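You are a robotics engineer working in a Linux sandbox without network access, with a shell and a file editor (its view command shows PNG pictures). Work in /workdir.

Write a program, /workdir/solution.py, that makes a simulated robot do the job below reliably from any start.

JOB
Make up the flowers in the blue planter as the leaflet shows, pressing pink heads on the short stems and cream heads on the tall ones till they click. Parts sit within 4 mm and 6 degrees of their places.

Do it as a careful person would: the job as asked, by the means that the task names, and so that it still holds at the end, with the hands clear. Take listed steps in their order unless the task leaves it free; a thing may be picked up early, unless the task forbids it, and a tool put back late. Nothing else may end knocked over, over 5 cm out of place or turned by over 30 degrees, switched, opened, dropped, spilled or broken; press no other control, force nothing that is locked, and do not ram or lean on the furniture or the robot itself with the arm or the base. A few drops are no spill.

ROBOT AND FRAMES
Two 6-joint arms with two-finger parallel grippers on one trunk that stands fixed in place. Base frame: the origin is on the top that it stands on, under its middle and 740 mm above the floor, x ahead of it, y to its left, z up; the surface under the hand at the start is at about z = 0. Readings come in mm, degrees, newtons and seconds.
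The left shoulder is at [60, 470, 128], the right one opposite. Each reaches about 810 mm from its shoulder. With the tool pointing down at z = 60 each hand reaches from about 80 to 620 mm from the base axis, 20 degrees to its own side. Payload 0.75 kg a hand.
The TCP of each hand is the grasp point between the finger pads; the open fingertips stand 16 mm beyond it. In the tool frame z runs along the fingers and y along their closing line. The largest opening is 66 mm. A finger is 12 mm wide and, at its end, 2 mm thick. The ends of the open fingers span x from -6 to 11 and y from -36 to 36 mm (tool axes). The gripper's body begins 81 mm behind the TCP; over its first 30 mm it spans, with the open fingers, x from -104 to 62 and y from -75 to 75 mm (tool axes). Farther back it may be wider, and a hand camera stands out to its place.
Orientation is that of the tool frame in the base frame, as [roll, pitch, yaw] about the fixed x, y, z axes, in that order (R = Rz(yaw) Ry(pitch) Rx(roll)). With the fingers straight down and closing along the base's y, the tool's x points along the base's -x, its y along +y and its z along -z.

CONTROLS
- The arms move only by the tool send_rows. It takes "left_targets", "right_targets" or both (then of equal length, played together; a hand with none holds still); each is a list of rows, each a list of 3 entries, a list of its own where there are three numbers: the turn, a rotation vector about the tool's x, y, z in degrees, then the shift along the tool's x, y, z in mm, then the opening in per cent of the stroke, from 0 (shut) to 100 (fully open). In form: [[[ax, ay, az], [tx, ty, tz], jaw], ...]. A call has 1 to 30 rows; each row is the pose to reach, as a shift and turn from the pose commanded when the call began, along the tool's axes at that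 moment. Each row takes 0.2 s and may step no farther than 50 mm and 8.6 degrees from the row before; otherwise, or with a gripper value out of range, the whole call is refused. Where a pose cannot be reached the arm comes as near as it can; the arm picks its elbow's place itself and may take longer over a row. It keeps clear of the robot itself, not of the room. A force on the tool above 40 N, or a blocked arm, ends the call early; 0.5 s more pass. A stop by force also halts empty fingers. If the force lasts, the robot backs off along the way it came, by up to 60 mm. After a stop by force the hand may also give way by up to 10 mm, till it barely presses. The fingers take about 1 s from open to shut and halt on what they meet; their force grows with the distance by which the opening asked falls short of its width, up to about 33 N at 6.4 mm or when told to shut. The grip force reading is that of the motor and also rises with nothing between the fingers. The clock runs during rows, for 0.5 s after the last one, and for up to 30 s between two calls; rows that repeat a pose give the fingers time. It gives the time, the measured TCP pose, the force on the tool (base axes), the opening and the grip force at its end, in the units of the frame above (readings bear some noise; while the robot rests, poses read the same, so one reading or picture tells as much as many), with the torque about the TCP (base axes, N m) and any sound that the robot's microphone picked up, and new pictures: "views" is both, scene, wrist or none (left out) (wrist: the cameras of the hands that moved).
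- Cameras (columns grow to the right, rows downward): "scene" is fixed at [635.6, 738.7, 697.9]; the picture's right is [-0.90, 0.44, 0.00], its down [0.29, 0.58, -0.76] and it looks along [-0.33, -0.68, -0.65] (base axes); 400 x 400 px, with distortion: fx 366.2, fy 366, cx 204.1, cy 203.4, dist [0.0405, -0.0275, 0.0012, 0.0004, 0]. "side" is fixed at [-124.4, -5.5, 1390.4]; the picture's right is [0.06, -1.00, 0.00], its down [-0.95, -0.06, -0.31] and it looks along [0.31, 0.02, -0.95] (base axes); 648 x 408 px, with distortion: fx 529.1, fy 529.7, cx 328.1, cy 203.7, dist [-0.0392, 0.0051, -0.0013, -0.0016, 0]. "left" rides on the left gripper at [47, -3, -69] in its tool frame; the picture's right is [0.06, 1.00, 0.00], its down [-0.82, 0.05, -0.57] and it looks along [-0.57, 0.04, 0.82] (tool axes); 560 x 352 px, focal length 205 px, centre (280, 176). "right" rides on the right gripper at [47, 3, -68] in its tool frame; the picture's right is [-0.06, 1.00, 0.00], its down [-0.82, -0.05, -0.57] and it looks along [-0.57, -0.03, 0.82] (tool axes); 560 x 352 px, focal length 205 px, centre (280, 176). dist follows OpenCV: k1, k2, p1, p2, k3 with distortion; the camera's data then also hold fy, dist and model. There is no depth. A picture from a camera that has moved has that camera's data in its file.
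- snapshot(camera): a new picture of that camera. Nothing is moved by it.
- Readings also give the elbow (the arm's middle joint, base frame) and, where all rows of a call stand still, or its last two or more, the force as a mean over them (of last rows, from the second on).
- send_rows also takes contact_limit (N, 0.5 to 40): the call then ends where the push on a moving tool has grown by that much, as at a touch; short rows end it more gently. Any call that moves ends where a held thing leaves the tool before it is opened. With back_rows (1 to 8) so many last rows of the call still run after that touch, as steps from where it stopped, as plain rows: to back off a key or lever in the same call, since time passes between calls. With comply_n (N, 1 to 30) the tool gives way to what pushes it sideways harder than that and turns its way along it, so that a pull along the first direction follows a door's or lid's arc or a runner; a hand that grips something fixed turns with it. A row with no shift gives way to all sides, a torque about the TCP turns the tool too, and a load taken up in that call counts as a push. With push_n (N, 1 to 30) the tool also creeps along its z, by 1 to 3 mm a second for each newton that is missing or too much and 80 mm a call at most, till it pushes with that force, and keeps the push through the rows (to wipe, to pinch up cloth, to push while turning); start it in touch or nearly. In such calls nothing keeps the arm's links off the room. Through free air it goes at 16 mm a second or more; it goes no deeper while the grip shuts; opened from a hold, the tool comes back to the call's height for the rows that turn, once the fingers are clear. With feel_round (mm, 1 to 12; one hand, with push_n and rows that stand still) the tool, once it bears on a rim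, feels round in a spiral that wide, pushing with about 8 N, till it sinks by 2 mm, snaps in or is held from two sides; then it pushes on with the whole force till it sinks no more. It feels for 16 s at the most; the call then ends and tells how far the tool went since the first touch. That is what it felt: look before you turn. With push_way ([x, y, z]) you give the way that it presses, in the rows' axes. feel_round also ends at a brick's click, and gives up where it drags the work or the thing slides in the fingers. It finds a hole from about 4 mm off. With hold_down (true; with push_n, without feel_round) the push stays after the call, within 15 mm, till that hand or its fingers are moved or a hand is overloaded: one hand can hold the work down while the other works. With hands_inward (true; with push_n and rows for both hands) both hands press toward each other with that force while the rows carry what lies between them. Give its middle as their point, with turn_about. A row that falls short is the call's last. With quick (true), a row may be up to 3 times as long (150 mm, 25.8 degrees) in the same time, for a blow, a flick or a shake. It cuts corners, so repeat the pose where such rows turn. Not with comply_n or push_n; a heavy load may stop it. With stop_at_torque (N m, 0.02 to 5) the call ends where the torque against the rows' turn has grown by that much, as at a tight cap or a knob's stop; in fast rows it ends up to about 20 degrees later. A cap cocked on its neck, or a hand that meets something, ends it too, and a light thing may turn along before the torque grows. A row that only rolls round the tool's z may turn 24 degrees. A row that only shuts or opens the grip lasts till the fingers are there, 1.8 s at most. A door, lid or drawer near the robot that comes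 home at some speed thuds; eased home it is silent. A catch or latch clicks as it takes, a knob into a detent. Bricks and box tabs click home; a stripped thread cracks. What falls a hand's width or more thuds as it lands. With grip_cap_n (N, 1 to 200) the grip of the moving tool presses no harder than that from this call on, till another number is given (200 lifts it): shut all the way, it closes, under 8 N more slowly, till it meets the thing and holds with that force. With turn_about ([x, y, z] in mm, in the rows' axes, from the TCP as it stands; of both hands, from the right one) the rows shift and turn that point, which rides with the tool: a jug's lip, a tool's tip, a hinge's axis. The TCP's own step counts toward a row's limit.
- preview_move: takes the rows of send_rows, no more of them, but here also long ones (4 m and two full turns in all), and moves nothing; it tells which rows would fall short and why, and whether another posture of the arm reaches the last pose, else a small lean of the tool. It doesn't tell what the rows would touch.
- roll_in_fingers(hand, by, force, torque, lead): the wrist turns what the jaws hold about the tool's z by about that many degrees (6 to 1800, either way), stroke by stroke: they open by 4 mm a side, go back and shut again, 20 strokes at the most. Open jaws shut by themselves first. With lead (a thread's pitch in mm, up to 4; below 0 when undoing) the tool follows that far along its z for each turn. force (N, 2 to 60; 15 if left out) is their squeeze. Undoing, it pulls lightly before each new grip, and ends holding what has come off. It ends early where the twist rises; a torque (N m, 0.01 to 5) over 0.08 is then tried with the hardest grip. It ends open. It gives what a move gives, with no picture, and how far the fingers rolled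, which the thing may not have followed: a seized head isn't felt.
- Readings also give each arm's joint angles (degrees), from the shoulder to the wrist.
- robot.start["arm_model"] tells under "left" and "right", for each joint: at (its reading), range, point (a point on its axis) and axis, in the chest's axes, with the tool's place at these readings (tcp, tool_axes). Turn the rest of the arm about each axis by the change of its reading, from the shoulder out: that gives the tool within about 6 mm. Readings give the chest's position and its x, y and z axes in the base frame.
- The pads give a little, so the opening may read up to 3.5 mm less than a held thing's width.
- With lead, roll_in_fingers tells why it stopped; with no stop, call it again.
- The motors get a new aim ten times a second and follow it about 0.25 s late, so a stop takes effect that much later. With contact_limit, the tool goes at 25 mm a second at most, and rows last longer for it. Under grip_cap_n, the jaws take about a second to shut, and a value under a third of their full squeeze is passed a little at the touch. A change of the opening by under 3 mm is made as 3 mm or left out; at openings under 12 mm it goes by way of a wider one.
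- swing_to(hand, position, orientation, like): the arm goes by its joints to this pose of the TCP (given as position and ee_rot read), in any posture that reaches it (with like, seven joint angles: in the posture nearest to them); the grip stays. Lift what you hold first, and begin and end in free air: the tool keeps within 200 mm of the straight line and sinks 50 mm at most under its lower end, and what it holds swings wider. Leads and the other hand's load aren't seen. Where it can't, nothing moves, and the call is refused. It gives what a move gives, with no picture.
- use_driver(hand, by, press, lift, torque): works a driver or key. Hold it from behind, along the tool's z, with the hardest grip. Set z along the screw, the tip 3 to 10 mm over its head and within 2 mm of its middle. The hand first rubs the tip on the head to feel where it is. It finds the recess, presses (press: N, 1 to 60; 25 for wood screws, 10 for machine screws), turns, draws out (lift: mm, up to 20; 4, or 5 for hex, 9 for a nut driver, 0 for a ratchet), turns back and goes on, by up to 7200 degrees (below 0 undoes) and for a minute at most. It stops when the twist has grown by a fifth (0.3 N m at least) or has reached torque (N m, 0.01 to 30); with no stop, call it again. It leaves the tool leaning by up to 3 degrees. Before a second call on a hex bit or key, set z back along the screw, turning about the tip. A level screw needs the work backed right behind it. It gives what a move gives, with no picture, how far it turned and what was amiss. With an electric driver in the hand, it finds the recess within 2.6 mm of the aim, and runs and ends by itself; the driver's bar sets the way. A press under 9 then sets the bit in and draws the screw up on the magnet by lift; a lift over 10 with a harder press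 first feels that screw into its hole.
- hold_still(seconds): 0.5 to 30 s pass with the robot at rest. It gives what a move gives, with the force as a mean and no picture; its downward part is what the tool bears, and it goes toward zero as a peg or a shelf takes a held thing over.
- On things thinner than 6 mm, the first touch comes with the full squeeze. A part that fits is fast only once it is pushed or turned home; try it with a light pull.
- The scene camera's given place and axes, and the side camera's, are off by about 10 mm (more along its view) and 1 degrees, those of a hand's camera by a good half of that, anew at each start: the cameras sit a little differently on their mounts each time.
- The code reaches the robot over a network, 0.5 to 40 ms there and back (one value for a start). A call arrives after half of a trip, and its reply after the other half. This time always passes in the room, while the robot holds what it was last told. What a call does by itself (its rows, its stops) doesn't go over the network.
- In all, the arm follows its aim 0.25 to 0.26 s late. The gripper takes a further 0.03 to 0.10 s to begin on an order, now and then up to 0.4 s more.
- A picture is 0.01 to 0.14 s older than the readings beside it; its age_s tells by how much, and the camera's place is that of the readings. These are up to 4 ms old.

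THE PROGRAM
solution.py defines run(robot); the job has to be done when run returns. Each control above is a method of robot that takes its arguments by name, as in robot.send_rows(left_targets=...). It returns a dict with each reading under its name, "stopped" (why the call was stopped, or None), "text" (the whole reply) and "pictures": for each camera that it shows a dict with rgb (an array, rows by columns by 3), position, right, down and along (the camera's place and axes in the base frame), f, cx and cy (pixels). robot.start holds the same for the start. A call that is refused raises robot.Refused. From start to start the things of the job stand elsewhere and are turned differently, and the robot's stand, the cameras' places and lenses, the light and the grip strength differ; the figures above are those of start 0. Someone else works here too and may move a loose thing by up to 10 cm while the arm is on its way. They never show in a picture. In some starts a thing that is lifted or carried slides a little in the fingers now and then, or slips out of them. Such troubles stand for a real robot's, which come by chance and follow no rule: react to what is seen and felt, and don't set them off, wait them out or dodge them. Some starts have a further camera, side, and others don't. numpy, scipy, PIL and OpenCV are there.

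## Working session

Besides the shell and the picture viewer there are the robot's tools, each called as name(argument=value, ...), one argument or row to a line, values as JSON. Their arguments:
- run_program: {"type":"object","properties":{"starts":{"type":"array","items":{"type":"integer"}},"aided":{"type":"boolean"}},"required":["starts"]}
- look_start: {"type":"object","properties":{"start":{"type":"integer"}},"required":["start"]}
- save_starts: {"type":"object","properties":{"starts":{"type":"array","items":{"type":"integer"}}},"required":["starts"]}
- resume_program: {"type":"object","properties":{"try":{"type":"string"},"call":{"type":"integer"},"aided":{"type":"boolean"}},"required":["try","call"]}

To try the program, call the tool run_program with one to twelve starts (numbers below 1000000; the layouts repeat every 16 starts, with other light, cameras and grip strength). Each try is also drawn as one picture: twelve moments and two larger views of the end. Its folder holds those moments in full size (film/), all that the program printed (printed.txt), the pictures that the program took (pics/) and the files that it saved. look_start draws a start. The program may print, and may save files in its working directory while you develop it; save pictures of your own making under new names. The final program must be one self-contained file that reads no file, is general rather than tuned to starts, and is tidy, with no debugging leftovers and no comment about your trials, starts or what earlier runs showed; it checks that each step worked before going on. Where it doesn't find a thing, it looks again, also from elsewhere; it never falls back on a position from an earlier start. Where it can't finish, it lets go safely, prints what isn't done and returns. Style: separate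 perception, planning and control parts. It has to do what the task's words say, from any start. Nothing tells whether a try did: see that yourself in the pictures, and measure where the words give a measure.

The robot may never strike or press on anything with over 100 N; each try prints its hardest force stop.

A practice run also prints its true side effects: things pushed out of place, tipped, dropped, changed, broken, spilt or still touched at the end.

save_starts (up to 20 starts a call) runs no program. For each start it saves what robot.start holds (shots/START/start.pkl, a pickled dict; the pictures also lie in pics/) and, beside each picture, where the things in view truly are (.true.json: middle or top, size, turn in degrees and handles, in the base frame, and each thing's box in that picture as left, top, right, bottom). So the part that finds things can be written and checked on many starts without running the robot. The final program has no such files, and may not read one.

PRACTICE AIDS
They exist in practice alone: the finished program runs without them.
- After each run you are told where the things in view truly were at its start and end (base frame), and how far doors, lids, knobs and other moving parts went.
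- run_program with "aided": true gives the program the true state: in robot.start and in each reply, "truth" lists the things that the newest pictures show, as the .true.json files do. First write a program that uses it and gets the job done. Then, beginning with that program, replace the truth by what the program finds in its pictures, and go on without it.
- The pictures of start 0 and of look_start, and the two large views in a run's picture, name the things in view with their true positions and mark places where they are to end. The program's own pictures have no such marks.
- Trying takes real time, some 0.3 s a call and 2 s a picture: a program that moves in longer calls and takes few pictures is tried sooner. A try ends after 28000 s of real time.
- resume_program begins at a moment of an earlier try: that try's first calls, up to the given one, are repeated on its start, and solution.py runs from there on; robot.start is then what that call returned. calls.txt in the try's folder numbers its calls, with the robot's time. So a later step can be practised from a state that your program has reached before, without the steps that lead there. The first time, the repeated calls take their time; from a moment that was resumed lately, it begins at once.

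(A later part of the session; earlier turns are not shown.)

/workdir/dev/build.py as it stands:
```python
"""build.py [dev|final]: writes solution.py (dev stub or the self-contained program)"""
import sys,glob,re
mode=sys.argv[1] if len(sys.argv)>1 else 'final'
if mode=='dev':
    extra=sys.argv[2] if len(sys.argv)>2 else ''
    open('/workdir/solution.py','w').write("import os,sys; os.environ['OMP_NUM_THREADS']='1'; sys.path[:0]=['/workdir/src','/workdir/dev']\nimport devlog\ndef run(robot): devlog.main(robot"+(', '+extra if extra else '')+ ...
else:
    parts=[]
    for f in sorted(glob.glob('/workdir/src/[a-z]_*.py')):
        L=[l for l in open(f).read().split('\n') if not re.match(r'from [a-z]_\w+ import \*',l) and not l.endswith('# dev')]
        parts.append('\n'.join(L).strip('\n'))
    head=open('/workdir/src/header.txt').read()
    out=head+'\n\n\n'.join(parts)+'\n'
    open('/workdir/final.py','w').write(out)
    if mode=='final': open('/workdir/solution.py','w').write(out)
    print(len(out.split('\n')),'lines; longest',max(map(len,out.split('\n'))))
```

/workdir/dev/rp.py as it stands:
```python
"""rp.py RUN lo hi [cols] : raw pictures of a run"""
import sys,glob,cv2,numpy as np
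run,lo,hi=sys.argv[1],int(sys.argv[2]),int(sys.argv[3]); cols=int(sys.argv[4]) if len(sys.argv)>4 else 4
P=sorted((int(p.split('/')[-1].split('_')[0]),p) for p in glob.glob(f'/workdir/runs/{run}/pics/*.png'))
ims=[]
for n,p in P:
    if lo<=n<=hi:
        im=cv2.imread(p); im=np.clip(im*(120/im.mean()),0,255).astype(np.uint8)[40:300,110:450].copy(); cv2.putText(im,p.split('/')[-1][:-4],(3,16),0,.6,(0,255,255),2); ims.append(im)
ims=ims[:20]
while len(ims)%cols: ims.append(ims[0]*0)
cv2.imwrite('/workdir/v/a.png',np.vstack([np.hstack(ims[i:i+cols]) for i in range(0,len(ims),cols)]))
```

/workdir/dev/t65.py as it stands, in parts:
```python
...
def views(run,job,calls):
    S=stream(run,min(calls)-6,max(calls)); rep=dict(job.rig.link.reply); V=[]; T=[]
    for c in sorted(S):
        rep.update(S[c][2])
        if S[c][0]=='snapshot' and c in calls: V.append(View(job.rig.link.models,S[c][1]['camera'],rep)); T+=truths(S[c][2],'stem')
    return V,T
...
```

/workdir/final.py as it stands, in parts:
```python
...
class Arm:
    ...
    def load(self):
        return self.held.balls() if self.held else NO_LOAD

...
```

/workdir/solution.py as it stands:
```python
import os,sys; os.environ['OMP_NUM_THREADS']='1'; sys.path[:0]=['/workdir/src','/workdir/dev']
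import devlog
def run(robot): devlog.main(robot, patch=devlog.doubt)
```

```bash
cd /workdir && cat src/h_arm.py | sed -n 60,223p
```

```text
    def load(self):
        return self.held.balls() if self.held else NO_LOAD

    def solids(self):
        return self.model.solids(self.q, self.opening, self.load)

    def take_up_aim(self):
        """Where the command is not known, as after a stop, commands the pose at which the arm rests."""
        if not self.aim_known:
            aim = self.q + dead_band(self.hand, self.q)[0]
            target = forward(self.hand, aim)
            with contextlib.suppress(Setback):
                self.link.call('swing_to', hand=self.hand, position=target[:3, 3].tolist(),
                               orientation=Rotation.from_matrix(target[:3, :3]).as_euler('xyz', True).tolist())
                self.aim, self.aim_known, self.trust_lead = aim, True, False

    def lead(self):
        """Where each joint's aim lies in its dead band (-1 to 1), and by how much beyond that band."""
        middle, half = dead_band(self.hand, self.q)
        lead = self.aim - self.q - middle
        side = np.clip(lead / half, -1, 1)
        return side, (lead - side * half) * self.trust_lead

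    def aims_for(self, path):
        (side, extra), last, aims = self.lead(), self.q, []
        for q in path:
            side = np.clip(side + (q - last) / (0.05 * DEG), -1, 1)
            extra = extra * np.exp(-np.abs(q - last).max() / (60 * DEG))
            middle, half = dead_band(self.hand, q)
            aims.append(q + middle + side * half + extra)
            last = q
        return aims

    def send(self, aims, **options):
        """Sends joint aims as rows; false if the robot cut them short."""
        steps, self.creeping = [], False
        for before, after in zip([self.aim] + aims, aims):
            count = max(1, int(np.ceil(row_cost(forward(self.hand, before), forward(self.hand, after)))))
            steps += list(np.linspace(before, after, count + 1)[1:])
        for first in range(0, len(steps), ROWS_PER_CALL):
            part = np.array(steps[first:first + ROWS_PER_CALL])
            rows = [[(turn_vector(row[:3, :3]) / DEG).tolist(), row[:3, 3].tolist(), self.jaw]
                    for row in inverse(forward(self.hand, self.aim)) @ forward(self.hand, part)]
            reply = self.link.call('send_rows', **{self.hand + '_targets': rows}, **options)
            self.aim = part[-1]
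            if reply['stopped'] or any('out of reach' in key for key in reply):
                self.aim, self.aim_known = self.q, False
                return False
        return True

    def follow(self, path, **options):
        """One row for each of the path's postures."""
        self.take_up_aim()
        done = self.send(self.aims_for(path), **options)
        self.trust_lead = True
        return done

    def travel(self, corners, pace=0.85):
        """Goes through the postures on straight joint lines, easing in and out of each."""
        path = []
        for a, b in zip([self.q] + list(corners), corners):
            fine = np.linspace(a, b, 25)
            tools = forward(self.hand, fine)
            reached = np.cumsum([0] + [max(row_cost(*pair), np.abs(b - a).max() / (240 * DEG), 1e-6)
                                       for pair in zip(tools, tools[1:])])
            count = int(np.ceil(reached[-1] / pace)) + 2
            speed = np.minimum(1, 0.35 * np.minimum(np.arange(1, count + 1), np.arange(count, 0, -1)))
            at = np.cumsum(speed) / speed.sum() * reached[-1]
            path += list(np.stack([np.interp(at, reached, joint) for joint in fine.T], 1))
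        return self.follow(path)

    def go_straight(self, target, step=12.0, **options):
        """Moves the tool on a straight line by step mm a row; false if that can't be done."""
        path = self.model.joints(pose_line(self.tool, target, step), self.q[4] < 0)
        if not np.all(np.abs(np.diff(np.vstack([self.q, path]), axis=0)) < 30 * DEG):
            return False
        return self.follow(path, **options)

    def nudge(self, shift):
        """Shifts the aim a little."""
        self.take_up_aim()
        return self.send([joints_for(self.hand, shifted(forward(self.hand, self.aim), shift), self.aim[4] < 0)])

    def take_up_slack(self, way):
        """Leads the shoulder and the elbow most of the way through their dead bands, so as to go off along a way."""
        self.take_up_aim()
        q = self.q
        change = joints_for(self.hand, shifted(forward(self.hand, q), way), q[4] < 0) - q
        toward = np.sign(change) * (np.abs(change) > 0.02 * DEG) * [0, 1, 1, 0, 0, 0]
        slack = toward * np.maximum(0.6 - toward * self.lead()[0], 0) * dead_band(self.hand, q)[1]
        if np.abs(slack).max() > 0.15 * DEG:
            self.send([self.aim + slack])

    def creep(self, point, goal, way, step=3.0, resistance=8.0, within=None):
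        """Brings a point of the tool frame to a goal along a way, by steps that also take out the sideways error.

        It slows down unless that error is within so much (a step, if left out). False if it is held up, that is,
        if it stays where it is while the push grows by more than the resistance.
        """
        if not self.creeping:
            self.take_up_slack(way)
        first = -self.force @ way
        most, reached = first + resistance + 4, (goal - carry(self.tool, point)) @ way
        for _ in range(40):
            miss, push = goal - carry(self.tool, point), -self.force @ way
            ahead = miss @ way
            log('      creep', miss, self.force)  # dev
            if ahead < 0.5:
                self.creeping = True
                return True
            if ahead < reached - 0.6 * step:
                most, reached = min(push, first + 10) + resistance, ahead
            aside = miss - ahead * way
            pace = step * max(1 / (1 + (norm(aside) / (within or step)) ** 4), 0.12 if within else 0.3)
            if push > most or not self.nudge(0.6 * aside + min(ahead + 0.3, pace) * way):
                break
        return False

    def lean(self, force):
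        """Adds to the joints' aims what it takes for the tool to press by so much more without giving way."""
        q = self.q
        slope = (forward(self.hand, q + 1e-5 * np.eye(6))[:, :3, 3] - forward(self.hand, q)[:3, 3]) / 1e-5
        return self.send([self.aim + slope @ force / JOINT_STIFFNESS] * 2)

    def relax(self):
        """Takes back the joints' lead, so that the tool presses on nothing."""
        self.take_up_aim()
        self.send([self.q + dead_band(self.hand, self.q)[0]] * 2)

    def grip(self, opening):
        """Sets the fingers to an opening in mm; 0 shuts them with full force."""
        self.take_up_aim()
        self.jaw = float(np.clip(100 * opening / FULL_OPENING, 0, 100))
        self.send([self.aim] * 3)

    def push_down(self, force, **options):
        """Lets the tool creep downward until it presses with the force."""
        self.take_up_aim()
        way = forward(self.hand, self.aim)[:3, :3].T @ -UP
        self.send([self.aim] * 3, push_n=force, push_way=way.tolist(), **options)
        self.aim, self.aim_known = self.q, False

    def look(self):
        return View(self.link.models, self.hand, self.link.picture(self.hand))


class Link:
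    """The robot, with its latest readings and a count of the clicks that it has heard."""

    def __init__(self, robot):
        self.robot, self.reply, self.clicks = robot, robot.start, 0
        self.models = {hand: ArmModel(hand, robot.start) for hand in SIDE}

    def call(self, name, **arguments):
        try:
            self.reply = getattr(self.robot, name)(**arguments)
        except self.robot.Refused as refusal:
            raise Setback(f'the robot refused a move: {refusal}') from None
        self.clicks += any(word in str(self.reply.get('heard')) for word in ('snap', 'click'))
        return self.reply

    def picture(self, camera):
        self.reply = {**self.reply, **self.robot.snapshot(camera=camera)}
        return self.reply
```

```bash
cd /workdir && python dev/build.py final && cp solution.py bak/cand_v5.py && rm -rf bak/src_v5 && cp -r src bak/src_v5 && python -m pyflakes solution.py 2>&1 | head; python -c "import solution" && grep -n "log(\|show(\|# dev\|open(\|pickle" solution.py | head; diff bak/cand_v4.py solution.py
```

```text
2951 lines; longest 120
python3.13: No module named pyflakes
651:        red, green, blue = cv2.split(np.log(smooth / view.model.table_colour.astype(np.float32) + 0.06))
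734:        drop = amount[:, :-6] * norm(np.log((rgb[:, :-6] + 20) / (rgb[:, 6:] + 20))) / 0.4
1158,1161c1158,1167
< def shows_part(view, part, screens):
<     """Whether a picture shows a part where it is believed to be; None if it shows too little of that place."""
<     fit = Fit(RAISED_SHAPES[part.kind], part.frame, [view], [2.5, 2.5, 2.5, 1, 1, 1], screens=screens).run(5)
<     return None if len(fit.hits) < 8 else bool(fit.agreement > 0.4)
---
> def shows_part(view, part, screens, least=0.4):
>     """Whether a picture shows a part where it is believed to be; None if it shows too little of that place.
> 
>     A stem has play in its hole, so a head is also sought a little to either side.
>     """
>     is_head, aside = 'head' in part.kind, unit(np.cross(UP, view.eye - part.middle))
>     fits = [Fit(RAISED_SHAPES[part.kind], shifted(part.frame, by * aside), [view], [2.5, 2.5, 2.5, 1, 1, 1],
>                 screens=screens).run(5) for by in ((0, 7, -7) if is_head else (0,))]
>     scores = [fit.evenness if is_head else fit.agreement for fit in fits if len(fit.hits) >= 8]
>     return bool(max(scores) > least) if scores else None
2280a2287,2290
> class Taken(Setback):
>     """The stem that a head was to go onto already bears one."""
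> 
> 
2306a2317,2320
>     def part(self):
>         """A part as it would sit here."""
>         return Thing(self.kind, self.frame)
> 
2479c2493
<         """Takes a picture into the gauge; gives which of 'part' and 'base' it failed to show."""
---
>         """Takes a picture into the gauge; gives what is amiss: 'part' or 'base' not shown, or the place 'taken'."""
2484c2498,2501
<         base = find_base(gauge.base, place.seat, view, screens + held.solids())
---
>         screens += held.solids()
>         if 'head' in place.kind and gauge.last is None and shows_part(view, place.part(), screens, 0.55):
>             return ['taken']
>         base = find_base(gauge.base, place.seat, view, screens)
2508a2526,2527
>                 if unseen.count('taken') > 1:
>                     raise Taken(f'the {place.base.kind} already bears a head')
2637,2638c2656,2657
<         """Looks whether a part sits in its place, from a second side if the first doesn't bear that out."""
<         rig = self.rig
---
>         """Looks whether a part sits in its place, from further sides if the first doesn't bear that out."""
>         rig, verdicts = self.rig, []
2640,2641d2658
<         view = watcher.look()
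<         verdicts = [shows_part(view, part, screens)]
2644,2646c2661,2666
<         sight.useless.append(view.eye)
<         if not verdicts[0] and rig.turn_to(watcher, sight):
<             verdicts.append(shows_part(watcher.look(), part, screens))
---
>         for looks_left in (2, 1, 0):
>             view = watcher.look()
>             verdicts.append(shows_part(view, part, screens))
>             sight.useless.append(view.eye)
>             if verdicts[-1] or not looks_left or not rig.turn_to(watcher, sight):
>                 break
2710c2730
<                 planned[step] = planned.get(step) or Thing(kind, self.place_of(*step, planned).frame)
---
>                 planned[step] = planned.get(step) or self.place_of(*step, planned).part()
2802c2822,2828
<         return self.bring(self.rig.holder, place) if self.rig.holder else self.fetch(place)
---
>         try:
>             return self.bring(self.rig.holder, place) if self.rig.holder else self.fetch(place)
>         except Taken:
>             part = place.settle(place.part())
>             part.home = False
>             self.rig.room.things.append(part)
>             return part
2905c2931
<                 faults.append(f'{name} ({"pressed on, but no click was heard" if part else "not fitted"})')
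---
>                 faults.append(f'{name} ({"on its stem, but not known to be home" if part else "not fitted"})')
```

run_program(
  starts=[90012,90013,90014,90015,90016,90017],
)

```text
start 90012: the program ran to its end; ended at 1767 s after 1155 calls; force stops 0; side effects: none; picture: runs/051_start90012/film.png
truly, at the start (base frame, mm): blue stoneware planter middle [185.0, -30.0, 22.0], turned -90.0 degrees; drilled oak block middle [335.0, -30.0, 25.0], turned -90.0 degrees; leaf sprig middle [418.0, 125.0, 30.0], turned -91.0 degrees; leaf sprig middle [512.0, -324.0, 26.0], turned -16.0 degrees; leaf sprig middle [223.0, -25.0, 48.0], turned 53.0 degrees; leaf sprig middle [-2.0, -194.0, 26.0], turned 101.0 degrees; short flower stem middle [308.0, -243.0, 73.0], turned -95.0 degrees; short flower stem middle [303.0, -309.0, 73.0], turned -95.0 degrees; short flower stem middle [297.0, -375.0, 73.0], turned -95.0 degrees; tall flower stem middle [368.0, -218.0, 97.0], turned -95.0 degrees; tall flower stem middle [363.0, -284.0, 97.0], turned -95.0 degrees; tall flower stem middle [357.0, -349.0, 97.0], turned -95.0 degrees; tall flower stem middle [351.0, -414.0, 97.0], turned -95.0 degrees; pink flower head middle [92.0, 24.0, 20.0], turned 161.0 degrees; pink flower head middle [418.0, -40.0, 20.0], turned 0.0 degrees; pink flower head middle [69.0, 192.0, 20.0], turned 18.0 degrees
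truly, at the end (base frame, mm): blue stoneware planter middle [185.0, -30.0, 22.0], turned -90.0 degrees; drilled oak block middle [185.0, -29.0, 33.0], turned -90.0 degrees; leaf sprig middle [169.0, -134.0, 69.0], turned -133.0 degrees; leaf sprig middle [169.0, -64.0, 69.0], turned 146.0 degrees; leaf sprig middle [169.0, 76.0, 69.0], turned 159.0 degrees; leaf sprig middle [169.0, 6.0, 69.0], turned 122.0 degrees; short flower stem middle [168.0, -99.0, 75.0], turned -61.0 degrees; short flower stem middle [169.0, -29.0, 75.0], turned -65.0 degrees; short flower stem middle [169.0, 41.0, 75.0], turned -47.0 degrees; tall flower stem middle [200.0, -133.0, 99.0], turned -76.0 degrees; tall flower stem middle [201.0, -62.0, 99.0], turned -47.0 degrees; tall flower stem middle [201.0, 6.0, 99.0], turned -28.0 degrees; tall flower stem middle [201.0, 76.0, 99.0], turned -33.0 degrees; pink flower head middle [169.0, -99.0, 153.0], turned -135.0 degrees; pink flower head middle [169.0, -29.0, 153.0], turned -1.0 degrees; pink flower head middle [169.0, 41.0, 153.0], turned 34.0 degrees
block: the block is not where it was
pink head: the pink head missed its stem
pink head: the pink head missed its stem
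The arrangement is made up.

start 90013: the program ran to its end; ended at 1801 s after 1014 calls; force stops 0; side effects: none; picture: runs/051_start90013/film.png
truly, at the start (base frame, mm): blue stoneware planter middle [151.0, 160.0, 22.0], turned 171.0 degrees; drilled oak block middle [401.0, 86.0, 25.0], turned -96.0 degrees; leaf sprig middle [89.0, -117.0, 26.0], turned 17.0 degrees; leaf sprig middle [590.0, -293.0, 26.0], turned -56.0 degrees; leaf sprig middle [356.0, -99.0, 34.0], turned 117.0 degrees; leaf sprig middle [216.0, -83.0, 26.0], turned -157.0 degrees; short flower stem middle [405.0, -154.0, 73.0], turned -90.0 degrees; short flower stem middle [405.0, -220.0, 73.0], turned -90.0 degrees; short flower stem middle [405.0, -286.0, 73.0], turned -90.0 degrees; tall flower stem middle [463.0, -123.0, 97.0], turned -90.0 degrees; tall flower stem middle [463.0, -189.0, 97.0], turned -90.0 degrees; tall flower stem middle [463.0, -255.0, 97.0], turned -90.0 degrees; tall flower stem middle [463.0, -321.0, 97.0], turned -90.0 degrees; pink flower head middle [294.0, 389.0, 30.0], turned -126.0 degrees; pink flower head middle [305.0, 453.0, 30.0], turned -97.0 degrees; pink flower head middle [369.0, 330.0, 30.0], turned -110.0 degrees
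truly, at the end (base frame, mm): blue stoneware planter middle [151.0, 160.0, 22.0], turned 171.0 degrees; drilled oak block middle [151.0, 161.0, 33.0], turned -9.0 degrees; leaf sprig middle [114.0, 151.0, 69.0], turned -114.0 degrees; leaf sprig middle [183.0, 139.0, 69.0], turned -174.0 degrees; leaf sprig middle [252.0, 128.0, 69.0], turned 126.0 degrees; leaf sprig middle [45.0, 162.0, 69.0], turned -38.0 degrees; short flower stem middle [218.0, 134.0, 75.0], turned -51.0 degrees; short flower stem middle [149.0, 145.0, 75.0], turned -38.0 degrees; short flower stem middle [80.0, 157.0, 75.0], turned 7.0 degrees; tall flower stem middle [256.0, 161.0, 99.0], turned -36.0 degrees; tall flower stem middle [188.0, 172.0, 99.0], turned -56.0 degrees; tall flower stem middle [119.0, 182.0, 99.0], turned -54.0 degrees; tall flower stem middle [51.0, 194.0, 99.0], turned 3.0 degrees; pink flower head middle [149.0, 145.0, 154.0], turned -149.0 degrees; pink flower head middle [80.0, 157.0, 153.0], turned -122.0 degrees; pink flower head middle [218.0, 134.0, 153.0], turned 120.0 degrees
cream head: the cream head and its place cannot be seen well
The arrangement is made up.

start 90014: the program ran to its end; ended at 2063 s after 1284 calls; force stops 1, the hardest at 53 N; side effects: none; picture: runs/051_start90014/film.png
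truly, at the start (base frame, mm): blue stoneware planter middle [235.0, 120.0, 22.0], turned -90.0 degrees; drilled oak block middle [429.0, 100.0, 25.0], turned -83.0 degrees; leaf sprig middle [537.0, -188.0, 26.0], turned 166.0 degrees; leaf sprig middle [124.0, -215.0, 26.0], turned -152.0 degrees; leaf sprig middle [286.0, -257.0, 41.0], turned -60.0 degrees; leaf sprig middle [108.0, -16.0, 26.0], turned -12.0 degrees; short flower stem middle [352.0, -129.0, 73.0], turned -90.0 degrees; short flower stem middle [352.0, -195.0, 73.0], turned -90.0 degrees; short flower stem middle [352.0, -261.0, 73.0], turned -90.0 degrees; tall flower stem middle [409.0, -98.0, 97.0], turned -90.0 degrees; tall flower stem middle [409.0, -164.0, 97.0], turned -90.0 degrees; tall flower stem middle [410.0, -230.0, 97.0], turned -90.0 degrees; tall flower stem middle [410.0, -295.0, 97.0], turned -90.0 degrees; pink flower head middle [401.0, 515.0, 20.0], turned 11.0 degrees; pink flower head middle [513.0, 404.0, 20.0], turned -142.0 degrees; pink flower head middle [331.0, 204.0, 20.0], turned -165.0 degrees
truly, at the end (base frame, mm): blue stoneware planter middle [234.0, 121.0, 22.0], turned -90.0 degrees; drilled oak block middle [234.0, 122.0, 33.0], turned -90.0 degrees; leaf sprig middle [218.0, 86.0, 69.0], turned 163.0 degrees; leaf sprig middle [217.0, 227.0, 69.0], turned 14.0 degrees; leaf sprig middle [218.0, 17.0, 69.0], turned -71.0 degrees; leaf sprig middle [218.0, 156.0, 69.0], turned -164.0 degrees; short flower stem middle [218.0, 192.0, 75.0], turned -46.0 degrees; short flower stem middle [218.0, 51.0, 75.0], turned -30.0 degrees; short flower stem middle [217.0, 122.0, 75.0], turned -45.0 degrees; tall flower stem middle [251.0, 228.0, 99.0], turned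 -68.0 degrees; tall flower stem middle [251.0, 16.0, 99.0], turned -67.0 degrees; tall flower stem middle [250.0, 87.0, 99.0], turned -54.0 degrees; tall flower stem middle [251.0, 158.0, 99.0], turned -47.0 degrees; pink flower head middle [218.0, 192.0, 154.0], turned 42.0 degrees; pink flower head middle [218.0, 51.0, 153.0], turned -153.0 degrees; pink flower head middle [218.0, 122.0, 153.0], turned -136.0 degrees
pink head: the pink head missed its stem
pink head: the pink head missed its stem
cream head: the cream head missed its stem
cream head: the cream head lies otherwise than it seemed
cream head: the cream head lies otherwise than it seemed
cream head: the fingers did not shut on the cream head
cream head: the cream head has slipped in the fingers
cream head: the cream head has slipped in the fingers
cream head: the fingers did not shut on the cream head
cream head: the cream head missed its stem
The arrangement is made up.

start 90015: the program ran to its end; ended at 2104 s after 1266 calls; force stops 0; side effects: none; picture: runs/051_start90015/film.png
truly, at the start (base frame, mm): blue stoneware planter middle [195.0, -115.0, 22.0], turned 105.0 degrees; drilled oak block middle [353.0, 70.0, 25.0], turned 87.0 degrees; leaf sprig middle [303.0, -259.0, 25.0], turned 6.0 degrees; leaf sprig middle [537.0, -94.0, 26.0], turned -131.0 degrees; leaf sprig middle [602.0, -305.0, 26.0], turned 11.0 degrees; leaf sprig middle [529.0, -172.0, 25.0], turned 180.0 degrees; short flower stem middle [405.0, -154.0, 73.0], turned -90.0 degrees; short flower stem middle [405.0, -220.0, 73.0], turned -90.0 degrees; short flower stem middle [405.0, -286.0, 73.0], turned -90.0 degrees; tall flower stem middle [463.0, -124.0, 97.0], turned -90.0 degrees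; tall flower stem middle [463.0, -190.0, 97.0], turned -90.0 degrees; tall flower stem middle [463.0, -256.0, 97.0], turned -90.0 degrees; tall flower stem middle [463.0, -321.0, 97.0], turned -90.0 degrees; pink flower head middle [223.0, 161.0, 20.0], turned 7.0 degrees; pink flower head middle [453.0, 58.0, 20.0], turned 85.0 degrees; pink flower head middle [190.0, 519.0, 20.0], turned -35.0 degrees
truly, at the end (base frame, mm): blue stoneware planter middle [195.0, -116.0, 22.0], turned 105.0 degrees; drilled oak block middle [195.0, -114.0, 33.0], turned 105.0 degrees; leaf sprig middle [184.0, -9.0, 69.0], turned 178.0 degrees; leaf sprig middle [202.0, -77.0, 69.0], turned -5.0 degrees; leaf sprig middle [238.0, -212.0, 69.0], turned 132.0 degrees; leaf sprig middle [220.0, -145.0, 69.0], turned -90.0 degrees; short flower stem middle [193.0, -43.0, 75.0], turned -60.0 degrees; short flower stem middle [211.0, -111.0, 75.0], turned -60.0 degrees; short flower stem middle [229.0, -178.0, 75.0], turned -63.0 degrees; tall flower stem middle [153.0, -17.0, 99.0], turned -54.0 degrees; tall flower stem middle [171.0, -85.0, 99.0], turned -60.0 degrees; tall flower stem middle [190.0, -151.0, 99.0], turned -33.0 degrees; tall flower stem middle [207.0, -220.0, 99.0], turned -44.0 degrees; pink flower head middle [229.0, -178.0, 153.0], turned -26.0 degrees; pink flower head middle [193.0, -43.0, 153.0], turned 138.0 degrees; pink flower head middle [211.0, -111.0, 153.0], turned 59.0 degrees
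sprig: the sprig is not where it was
pink head: the pink head missed its stem
pink head: the pink head missed its stem
pink head: the pink head missed its stem
pink head: the pink head missed its stem
cream head: the cream head is not where it was
cream head: the cream head lies otherwise than it seemed
cream head: the cream head has slipped in the fingers
cream head: the cream head has slipped in the fingers
The arrangement is made up.

start 90016: the program ran to its end; ended at 1732 s after 1111 calls; force stops 0; side effects: none; picture: runs/051_start90016/film.png
truly, at the start (base frame, mm): blue stoneware planter middle [212.0, 35.0, 22.0], turned -92.0 degrees; drilled oak block middle [437.0, 46.0, 25.0], turned -91.0 degrees; leaf sprig middle [250.0, -300.0, 26.0], turned 5.0 degrees; leaf sprig middle [344.0, -43.0, 26.0], turned 87.0 degrees; leaf sprig middle [541.0, -31.0, 26.0], turned -13.0 degrees; leaf sprig middle [550.0, -167.0, 26.0], turned -177.0 degrees; short flower stem middle [393.0, -172.0, 73.0], turned -86.0 degrees; short flower stem middle [398.0, -237.0, 73.0], turned -86.0 degrees; short flower stem middle [403.0, -303.0, 73.0], turned -86.0 degrees; tall flower stem middle [448.0, -137.0, 97.0], turned -86.0 degrees; tall flower stem middle [453.0, -203.0, 97.0], turned -86.0 degrees; tall flower stem middle [458.0, -268.0, 97.0], turned -86.0 degrees; tall flower stem middle [463.0, -333.0, 97.0], turned -86.0 degrees; pink flower head middle [171.0, 300.0, 20.0], turned 136.0 degrees; pink flower head middle [366.0, 465.0, 30.0], turned 89.0 degrees; pink flower head middle [433.0, 474.0, 30.0], turned 81.0 degrees
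truly, at the end (base frame, mm): blue stoneware planter middle [213.0, 38.0, 22.0], turned -92.0 degrees; drilled oak block middle [213.0, 39.0, 33.0], turned -92.0 degrees; leaf sprig middle [200.0, 144.0, 69.0], turned -170.0 degrees; leaf sprig middle [197.0, 74.0, 69.0], turned 108.0 degrees; leaf sprig middle [195.0, 4.0, 69.0], turned 42.0 degrees; leaf sprig middle [193.0, -66.0, 69.0], turned 169.0 degrees; short flower stem middle [195.0, -31.0, 75.0], turned -12.0 degrees; short flower stem middle [196.0, 39.0, 75.0], turned -44.0 degrees; short flower stem middle [198.0, 109.0, 75.0], turned -47.0 degrees; tall flower stem middle [226.0, -68.0, 99.0], turned -63.0 degrees; tall flower stem middle [229.0, 2.0, 99.0], turned -44.0 degrees; tall flower stem middle [229.0, 73.0, 99.0], turned -32.0 degrees; tall flower stem middle [231.0, 143.0, 99.0], turned -31.0 degrees; pink flower head middle [199.0, 109.0, 153.0], turned 103.0 degrees; pink flower head middle [196.0, 39.0, 153.0], turned 42.0 degrees; pink flower head middle [195.0, -31.0, 153.0], turned 48.0 degrees
short stem: the short stem did not go into its hole
cream head: the fingers did not get round the cream head
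cream head: the cream head missed its stem
cream head: the cream head missed its stem
The arrangement is made up.

start 90017: the program ran to its end; ended at 1626 s after 1023 calls; force stops 0; side effects: none; picture: runs/051_start90017/film.png
truly, at the start (base frame, mm): blue stoneware planter middle [227.0, 124.0, 22.0], turned -101.0 degrees; drilled oak block middle [474.0, 70.0, 25.0], turned -112.0 degrees; leaf sprig middle [394.0, -316.0, 39.0], turned 54.0 degrees; leaf sprig middle [116.0, -206.0, 26.0], turned -99.0 degrees; leaf sprig middle [324.0, -160.0, 26.0], turned 100.0 degrees; leaf sprig middle [733.0, -204.0, 16.0], turned -90.0 degrees; short flower stem middle [458.0, -134.0, 73.0], turned -89.0 degrees; short flower stem middle [459.0, -200.0, 73.0], turned -89.0 degrees; short flower stem middle [460.0, -266.0, 73.0], turned -89.0 degrees; tall flower stem middle [515.0, -102.0, 97.0], turned -89.0 degrees; tall flower stem middle [516.0, -168.0, 97.0], turned -89.0 degrees; tall flower stem middle [517.0, -234.0, 97.0], turned -89.0 degrees; tall flower stem middle [518.0, -299.0, 97.0], turned -89.0 degrees; pink flower head middle [336.0, 120.0, 20.0], turned -105.0 degrees; pink flower head middle [237.0, 562.0, 20.0], turned 61.0 degrees; pink flower head middle [319.0, 411.0, 30.0], turned 21.0 degrees
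truly, at the end (base frame, mm): blue stoneware planter middle [227.0, 124.0, 22.0], turned -101.0 degrees; drilled oak block middle [226.0, 125.0, 33.0], turned -101.0 degrees; leaf sprig middle [203.0, 93.0, 69.0], turned 48.0 degrees; leaf sprig middle [217.0, 162.0, 69.0], turned -131.0 degrees; leaf sprig middle [230.0, 231.0, 69.0], turned -174.0 degrees; leaf sprig middle [191.0, 25.0, 69.0], turned -54.0 degrees; short flower stem middle [197.0, 60.0, 75.0], turned -40.0 degrees; short flower stem middle [211.0, 128.0, 75.0], turned -31.0 degrees; short flower stem middle [224.0, 196.0, 75.0], turned -98.0 degrees; tall flower stem middle [261.0, 226.0, 99.0], turned -109.0 degrees; tall flower stem middle [222.0, 18.0, 99.0], turned -50.0 degrees; tall flower stem middle [235.0, 89.0, 99.0], turned -32.0 degrees; tall flower stem middle [248.0, 156.0, 99.0], turned -47.0 degrees; pink flower head middle [211.0, 128.0, 153.0], turned -116.0 degrees; pink flower head middle [197.0, 60.0, 153.0], turned -153.0 degrees; pink flower head middle [224.0, 196.0, 153.0], turned -5.0 degrees
pink head: the pink head is not where it was
pink head: the pink head lies otherwise than it seemed
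The arrangement is made up.
```

```bash
cd /workdir && python dev/endpics.py 051; cat dev/endpics.py | head -30
```

```text
import sys,glob,cv2,numpy as np
rows=[]
for d in sorted(glob.glob(f'/workdir/runs/{sys.argv[1]}_start*')):
    P=[p for p in sorted(glob.glob(d+'/pics/*.png')+glob.glob(d+'/pics/*.jpg'),key=lambda p:int(p.split('/')[-1].split('_')[0]))][-3:]
    ims=[]
    for p in P:
        im=cv2.imread(p); im=np.clip(im*(120/im.mean()),0,255).astype(np.uint8)[56:296,120:440]
        im=cv2.resize(im,None,fx=1.4,fy=1.4,interpolation=cv2.INTER_CUBIC); cv2.putText(im,d[-8:],(3,16),0,.6,(0,255,255),2); ims.append(im)
    rows.append(np.hstack(ims))
cv2.imwrite('/workdir/v/a.png',np.vstack(rows[:3])); cv2.imwrite('/workdir/v/b.png',np.vstack(rows[3:] or rows))
```

View /workdir/v/a.png

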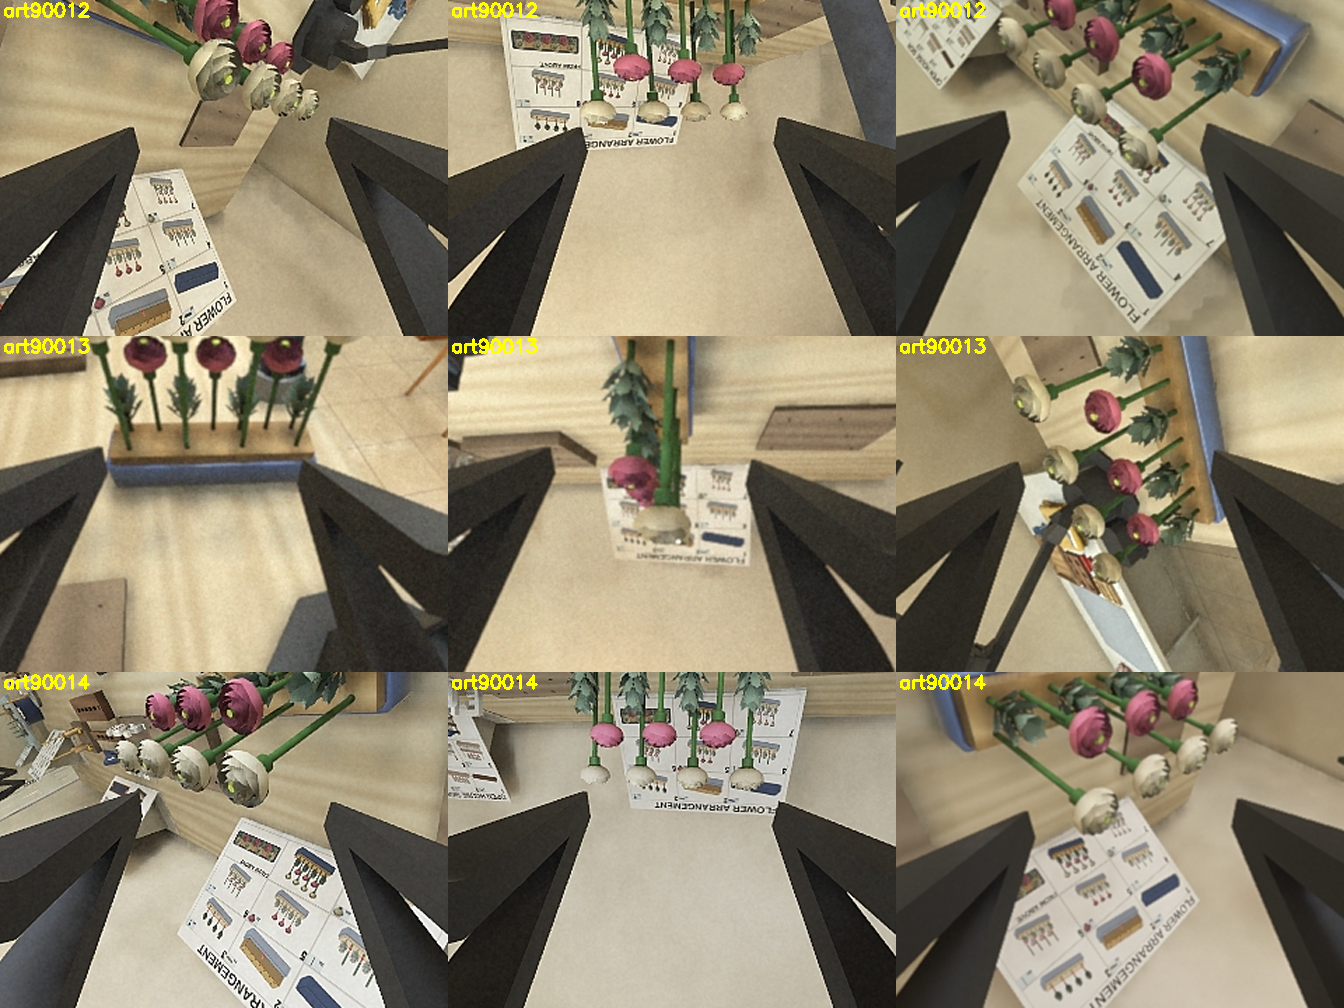

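View /workdir/v/b.png

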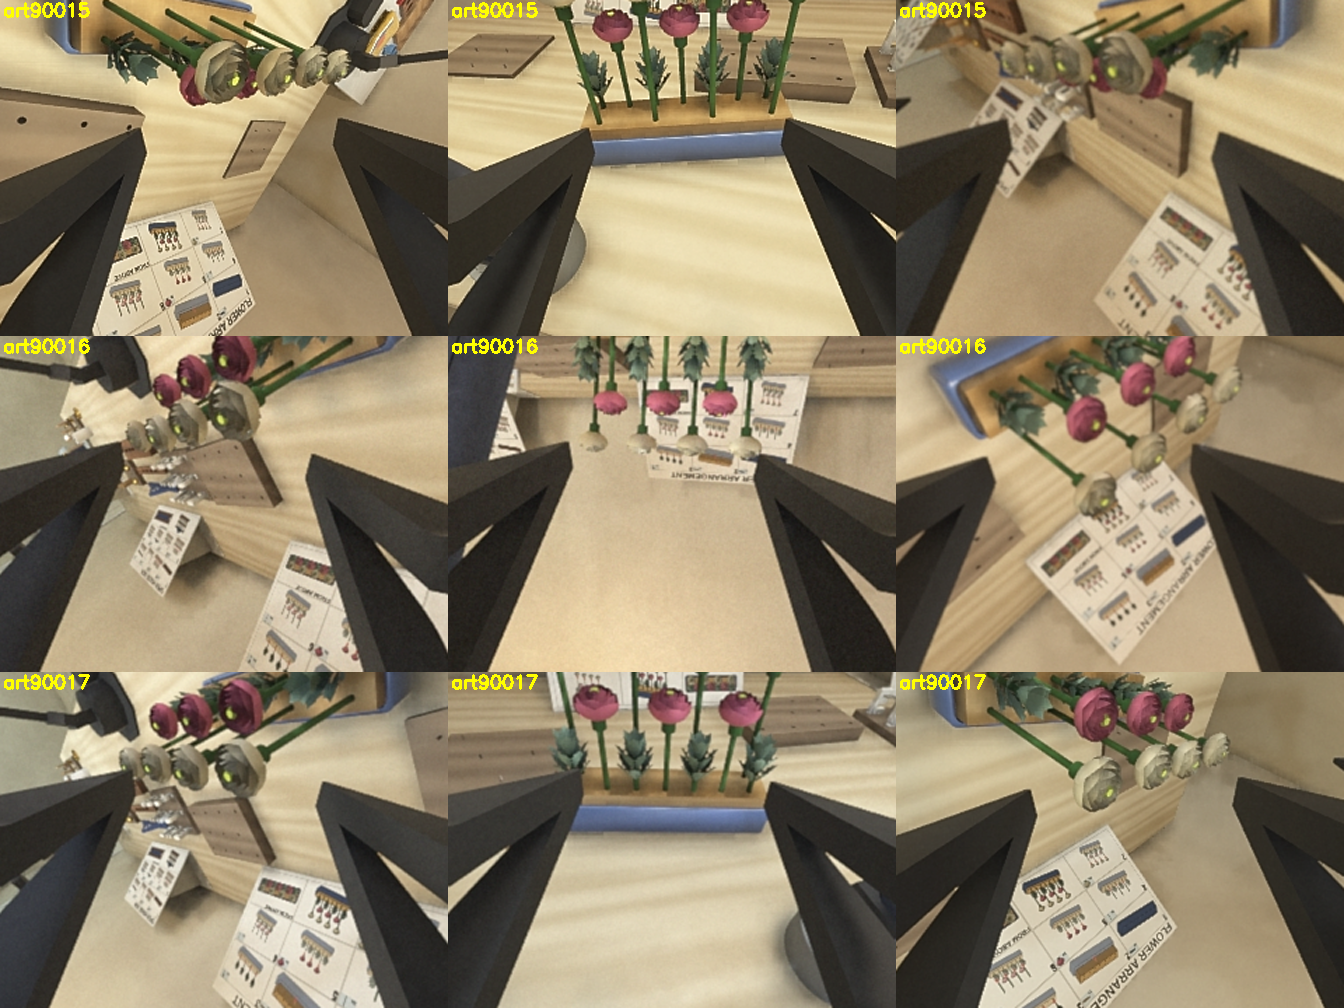

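```bash
cd /workdir && ls runs/051_start90014/pics | grep png | sort -n | awk -F_ '$1>880' | sed 's/.png//; s/_left/L/; s/_right/R/' | tr '\n' ' '; grep -n "swing_to" runs/051_start90014/calls.txt | awk -F: '{print $2}' | tr '\n' ';'; python dev/rp.py 051_start90014 1020 1090 5
```

```text
881L 884R 887R 889R 898L 902L 922L 925L 928L 930L 941R 944R 947R 953R 977R 981L 984L 986L 995R 998R 1001R 1007R 1026R 1032R 1035R 1037R 1045R 1061R 1065L 1068L 1070L 1079R 1082R 1085R 1090R 1112R 1115L 1120L 1125L 1128L 1130L 1143L 1145L 1147L 1149L 1153R 1156R 1159L 1162L 1164L 1175R 1177R 1189L 1195L 1197L 1211R 1214R 1216R 1226L 1229L 1231L 1233L 1238R 1240R 1244L 1247L 1249L 1259R 1262R 1265R 1270R 1288R 1295R 1298R 1301R 1309R 1337R 1343L 1345L 1348R 1 0.8 s swing_to;3 3.0 s swing_to;118 226.9 s swing_to;443 768.1 s swing_to;1077 1648.3 s swing_to;
```

View /workdir/v/a.png

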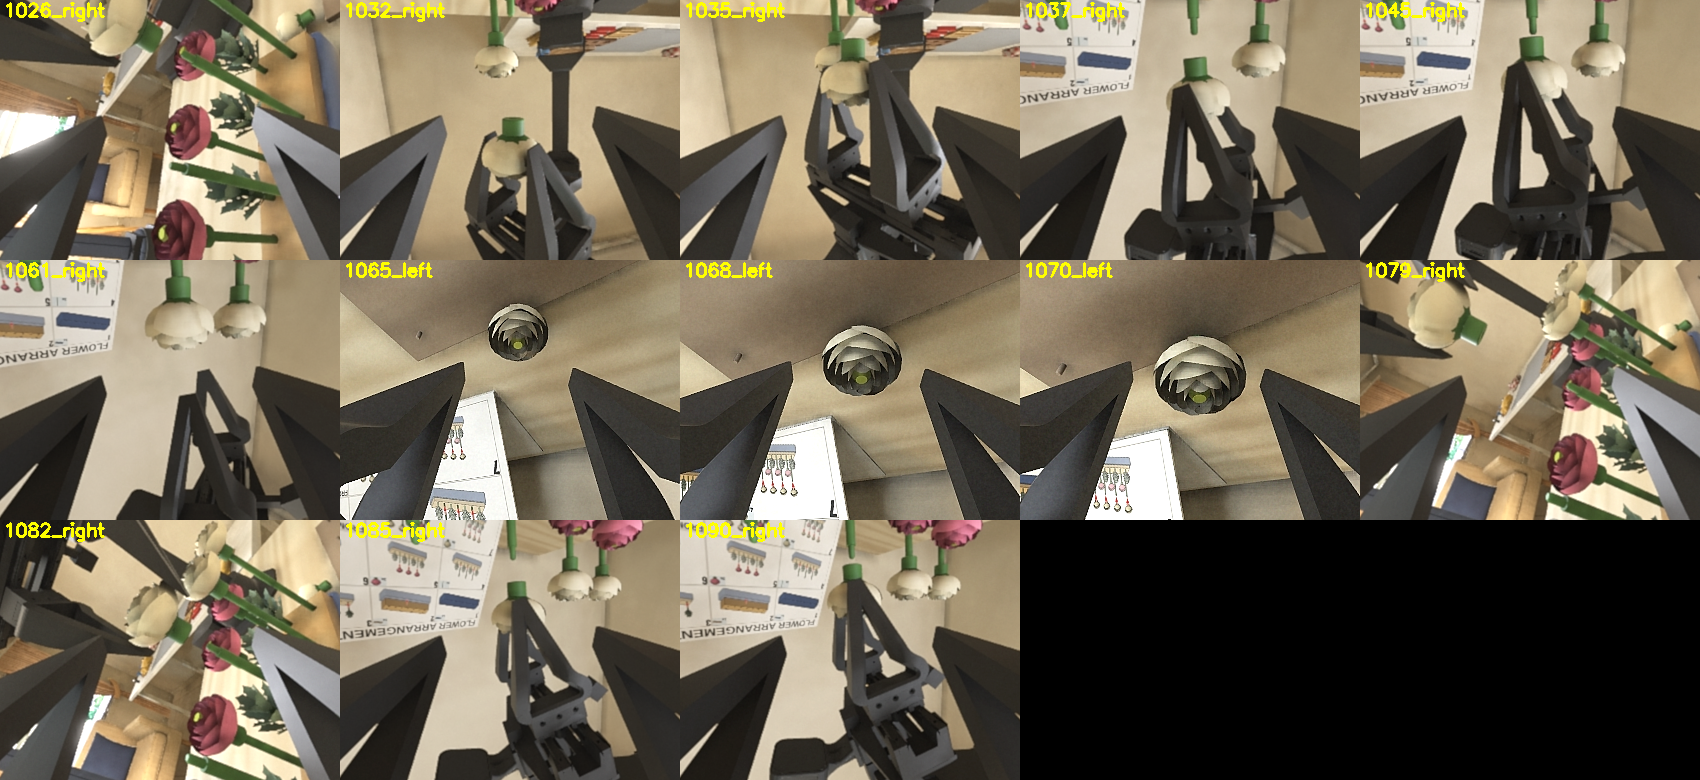

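```bash
cd /workdir && python dev/rp.py 051_start90014 1115 1226 5
```

```text
(no output)
```

View /workdir/v/a.png

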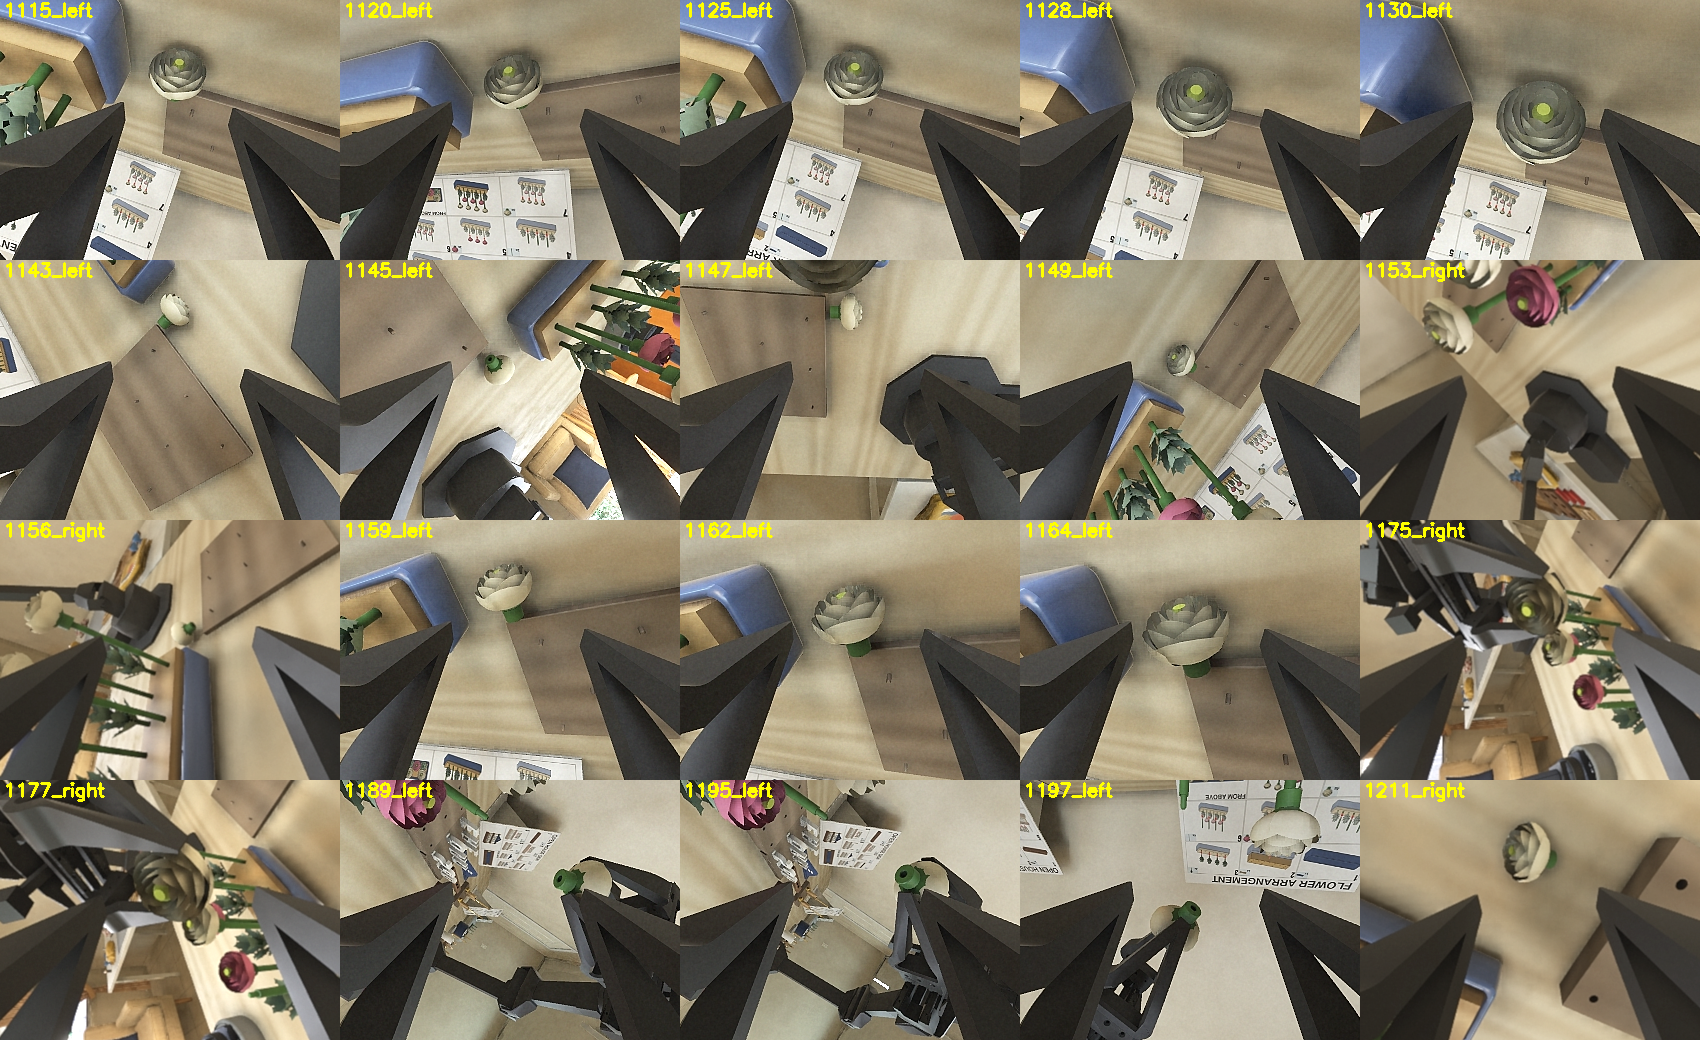

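```bash
cd /workdir && for r in runs/*; do n=${r##*start}; if [ $((n % 16)) -eq 14 ] && [ -f $r/out.txt ]; then echo $r; grep "PICK cream\|SETBACK.*cream\|confirm cream\|stopped" $r/out.txt | cut -c1-120 | tail -14; fi; done; python - <<'EOF'
import pickle,json,glob
for f in sorted(glob.glob('/workdir/shots/14/pics/*.true.json'))[:1]:
    J=json.load(open(f)); T=J['things'] if isinstance(J,dict) else J
    print([ (a['name'],a['centre']) for a in T if 'cream' in a['name'] or 'tray' in a['name']])
EOF
```

```text
runs/016_start14
runs/031_start30
970 confirm cream head 0.57 100 [ 0.52 -0.17 -0.08] [-1.7 -0.7  0. ]
973 confirm cream head 0.4 197 [-0.76  0.71  0.61] [-1.2  0.5  0. ]
975 SETBACK the cream head lies otherwise than it seemed
975 PICK cream head [240. 310.  24.] left 1.9 7.5 handover 
977 confirm cream head 0.7 105 [3.  0.8 1.5] [2.2 2.3 0. ]
980 SETBACK the cream head lies otherwise than it seemed
980 PICK cream head [245. 304.  20.] left 0.9 2.8  
982 confirm cream head 0.33 151 [ 0.5 -1.1  0.2] [ 0.41  0.27 -0.  ]
982 SETBACK the cream head is not where it was
997 PICK cream head [244. 300.  22.] left 1.6 7.3 handover 
999 confirm cream head 0.84 117 [ 1.4 -0.3  0.7] [5.5 2.1 0. ]
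1002 confirm cream head 0.91 167 [ 1.2  0.3 -0.3] [ 2.4 -1.   0. ]
1004 confirm cream head 0.89 165 [1.7 0.  0.7] [-0.8 -1.3 -0. ]
1057 SETBACK the cream head missed its stem
runs/041_start5022
1248 confirm cream head 0.96 142 [ 0.31 -0.06 -0.12] [-0.16 -0.19 -0.  ]
1293 PICK cream head [439. 273.  21.] left 0.2 0.5  
1297 confirm cream head 0.3 105 [-0.9  2.7  0.2] [-0.25 -0.02 -0.  ]
1297 SETBACK the cream head is not where it was
1315 PICK cream head [436. 282.  22.] left 0.2 0.5  
1317 confirm cream head 0.94 101 [ 1.7 -0.9  0.4] [0.31 0.03 0.  ]
1320 confirm cream head 0.94 127 [ 0.2 -0.2 -1.2] [ 0.07  0.49 -0.  ]
1322 confirm cream head 0.96 136 [ 0.75 -0.48 -0.65] [ 0.05 -0.13 -0.  ]
1361 PICK cream head [241. 304.  22.] left 4 7.7  
1364 confirm cream head 0.61 92 [-0.2  2.6 -0.1] [-0.19 -0.48  0.  ]
1367 confirm cream head 0.83 125 [ 0.28  0.75 -0.65] [ 1.3 -2.3 -0. ]
1369 confirm cream head 0.78 143 [ 0.9 -1.2 -0.2] [-0.09 -0.5  -0.  ]
1386 SETBACK the cream head has slipped in the fingers
1419    ! send_rows {'stopped': 'stopped in row 2 (left hand): the force on the tool passed its limit at 40 N (the readi
runs/043_start80014
148    ! send_rows {'stopped': 'stopped in row 3 (left hand): it sank and bears again, or is held from two sides; the co
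[]
```

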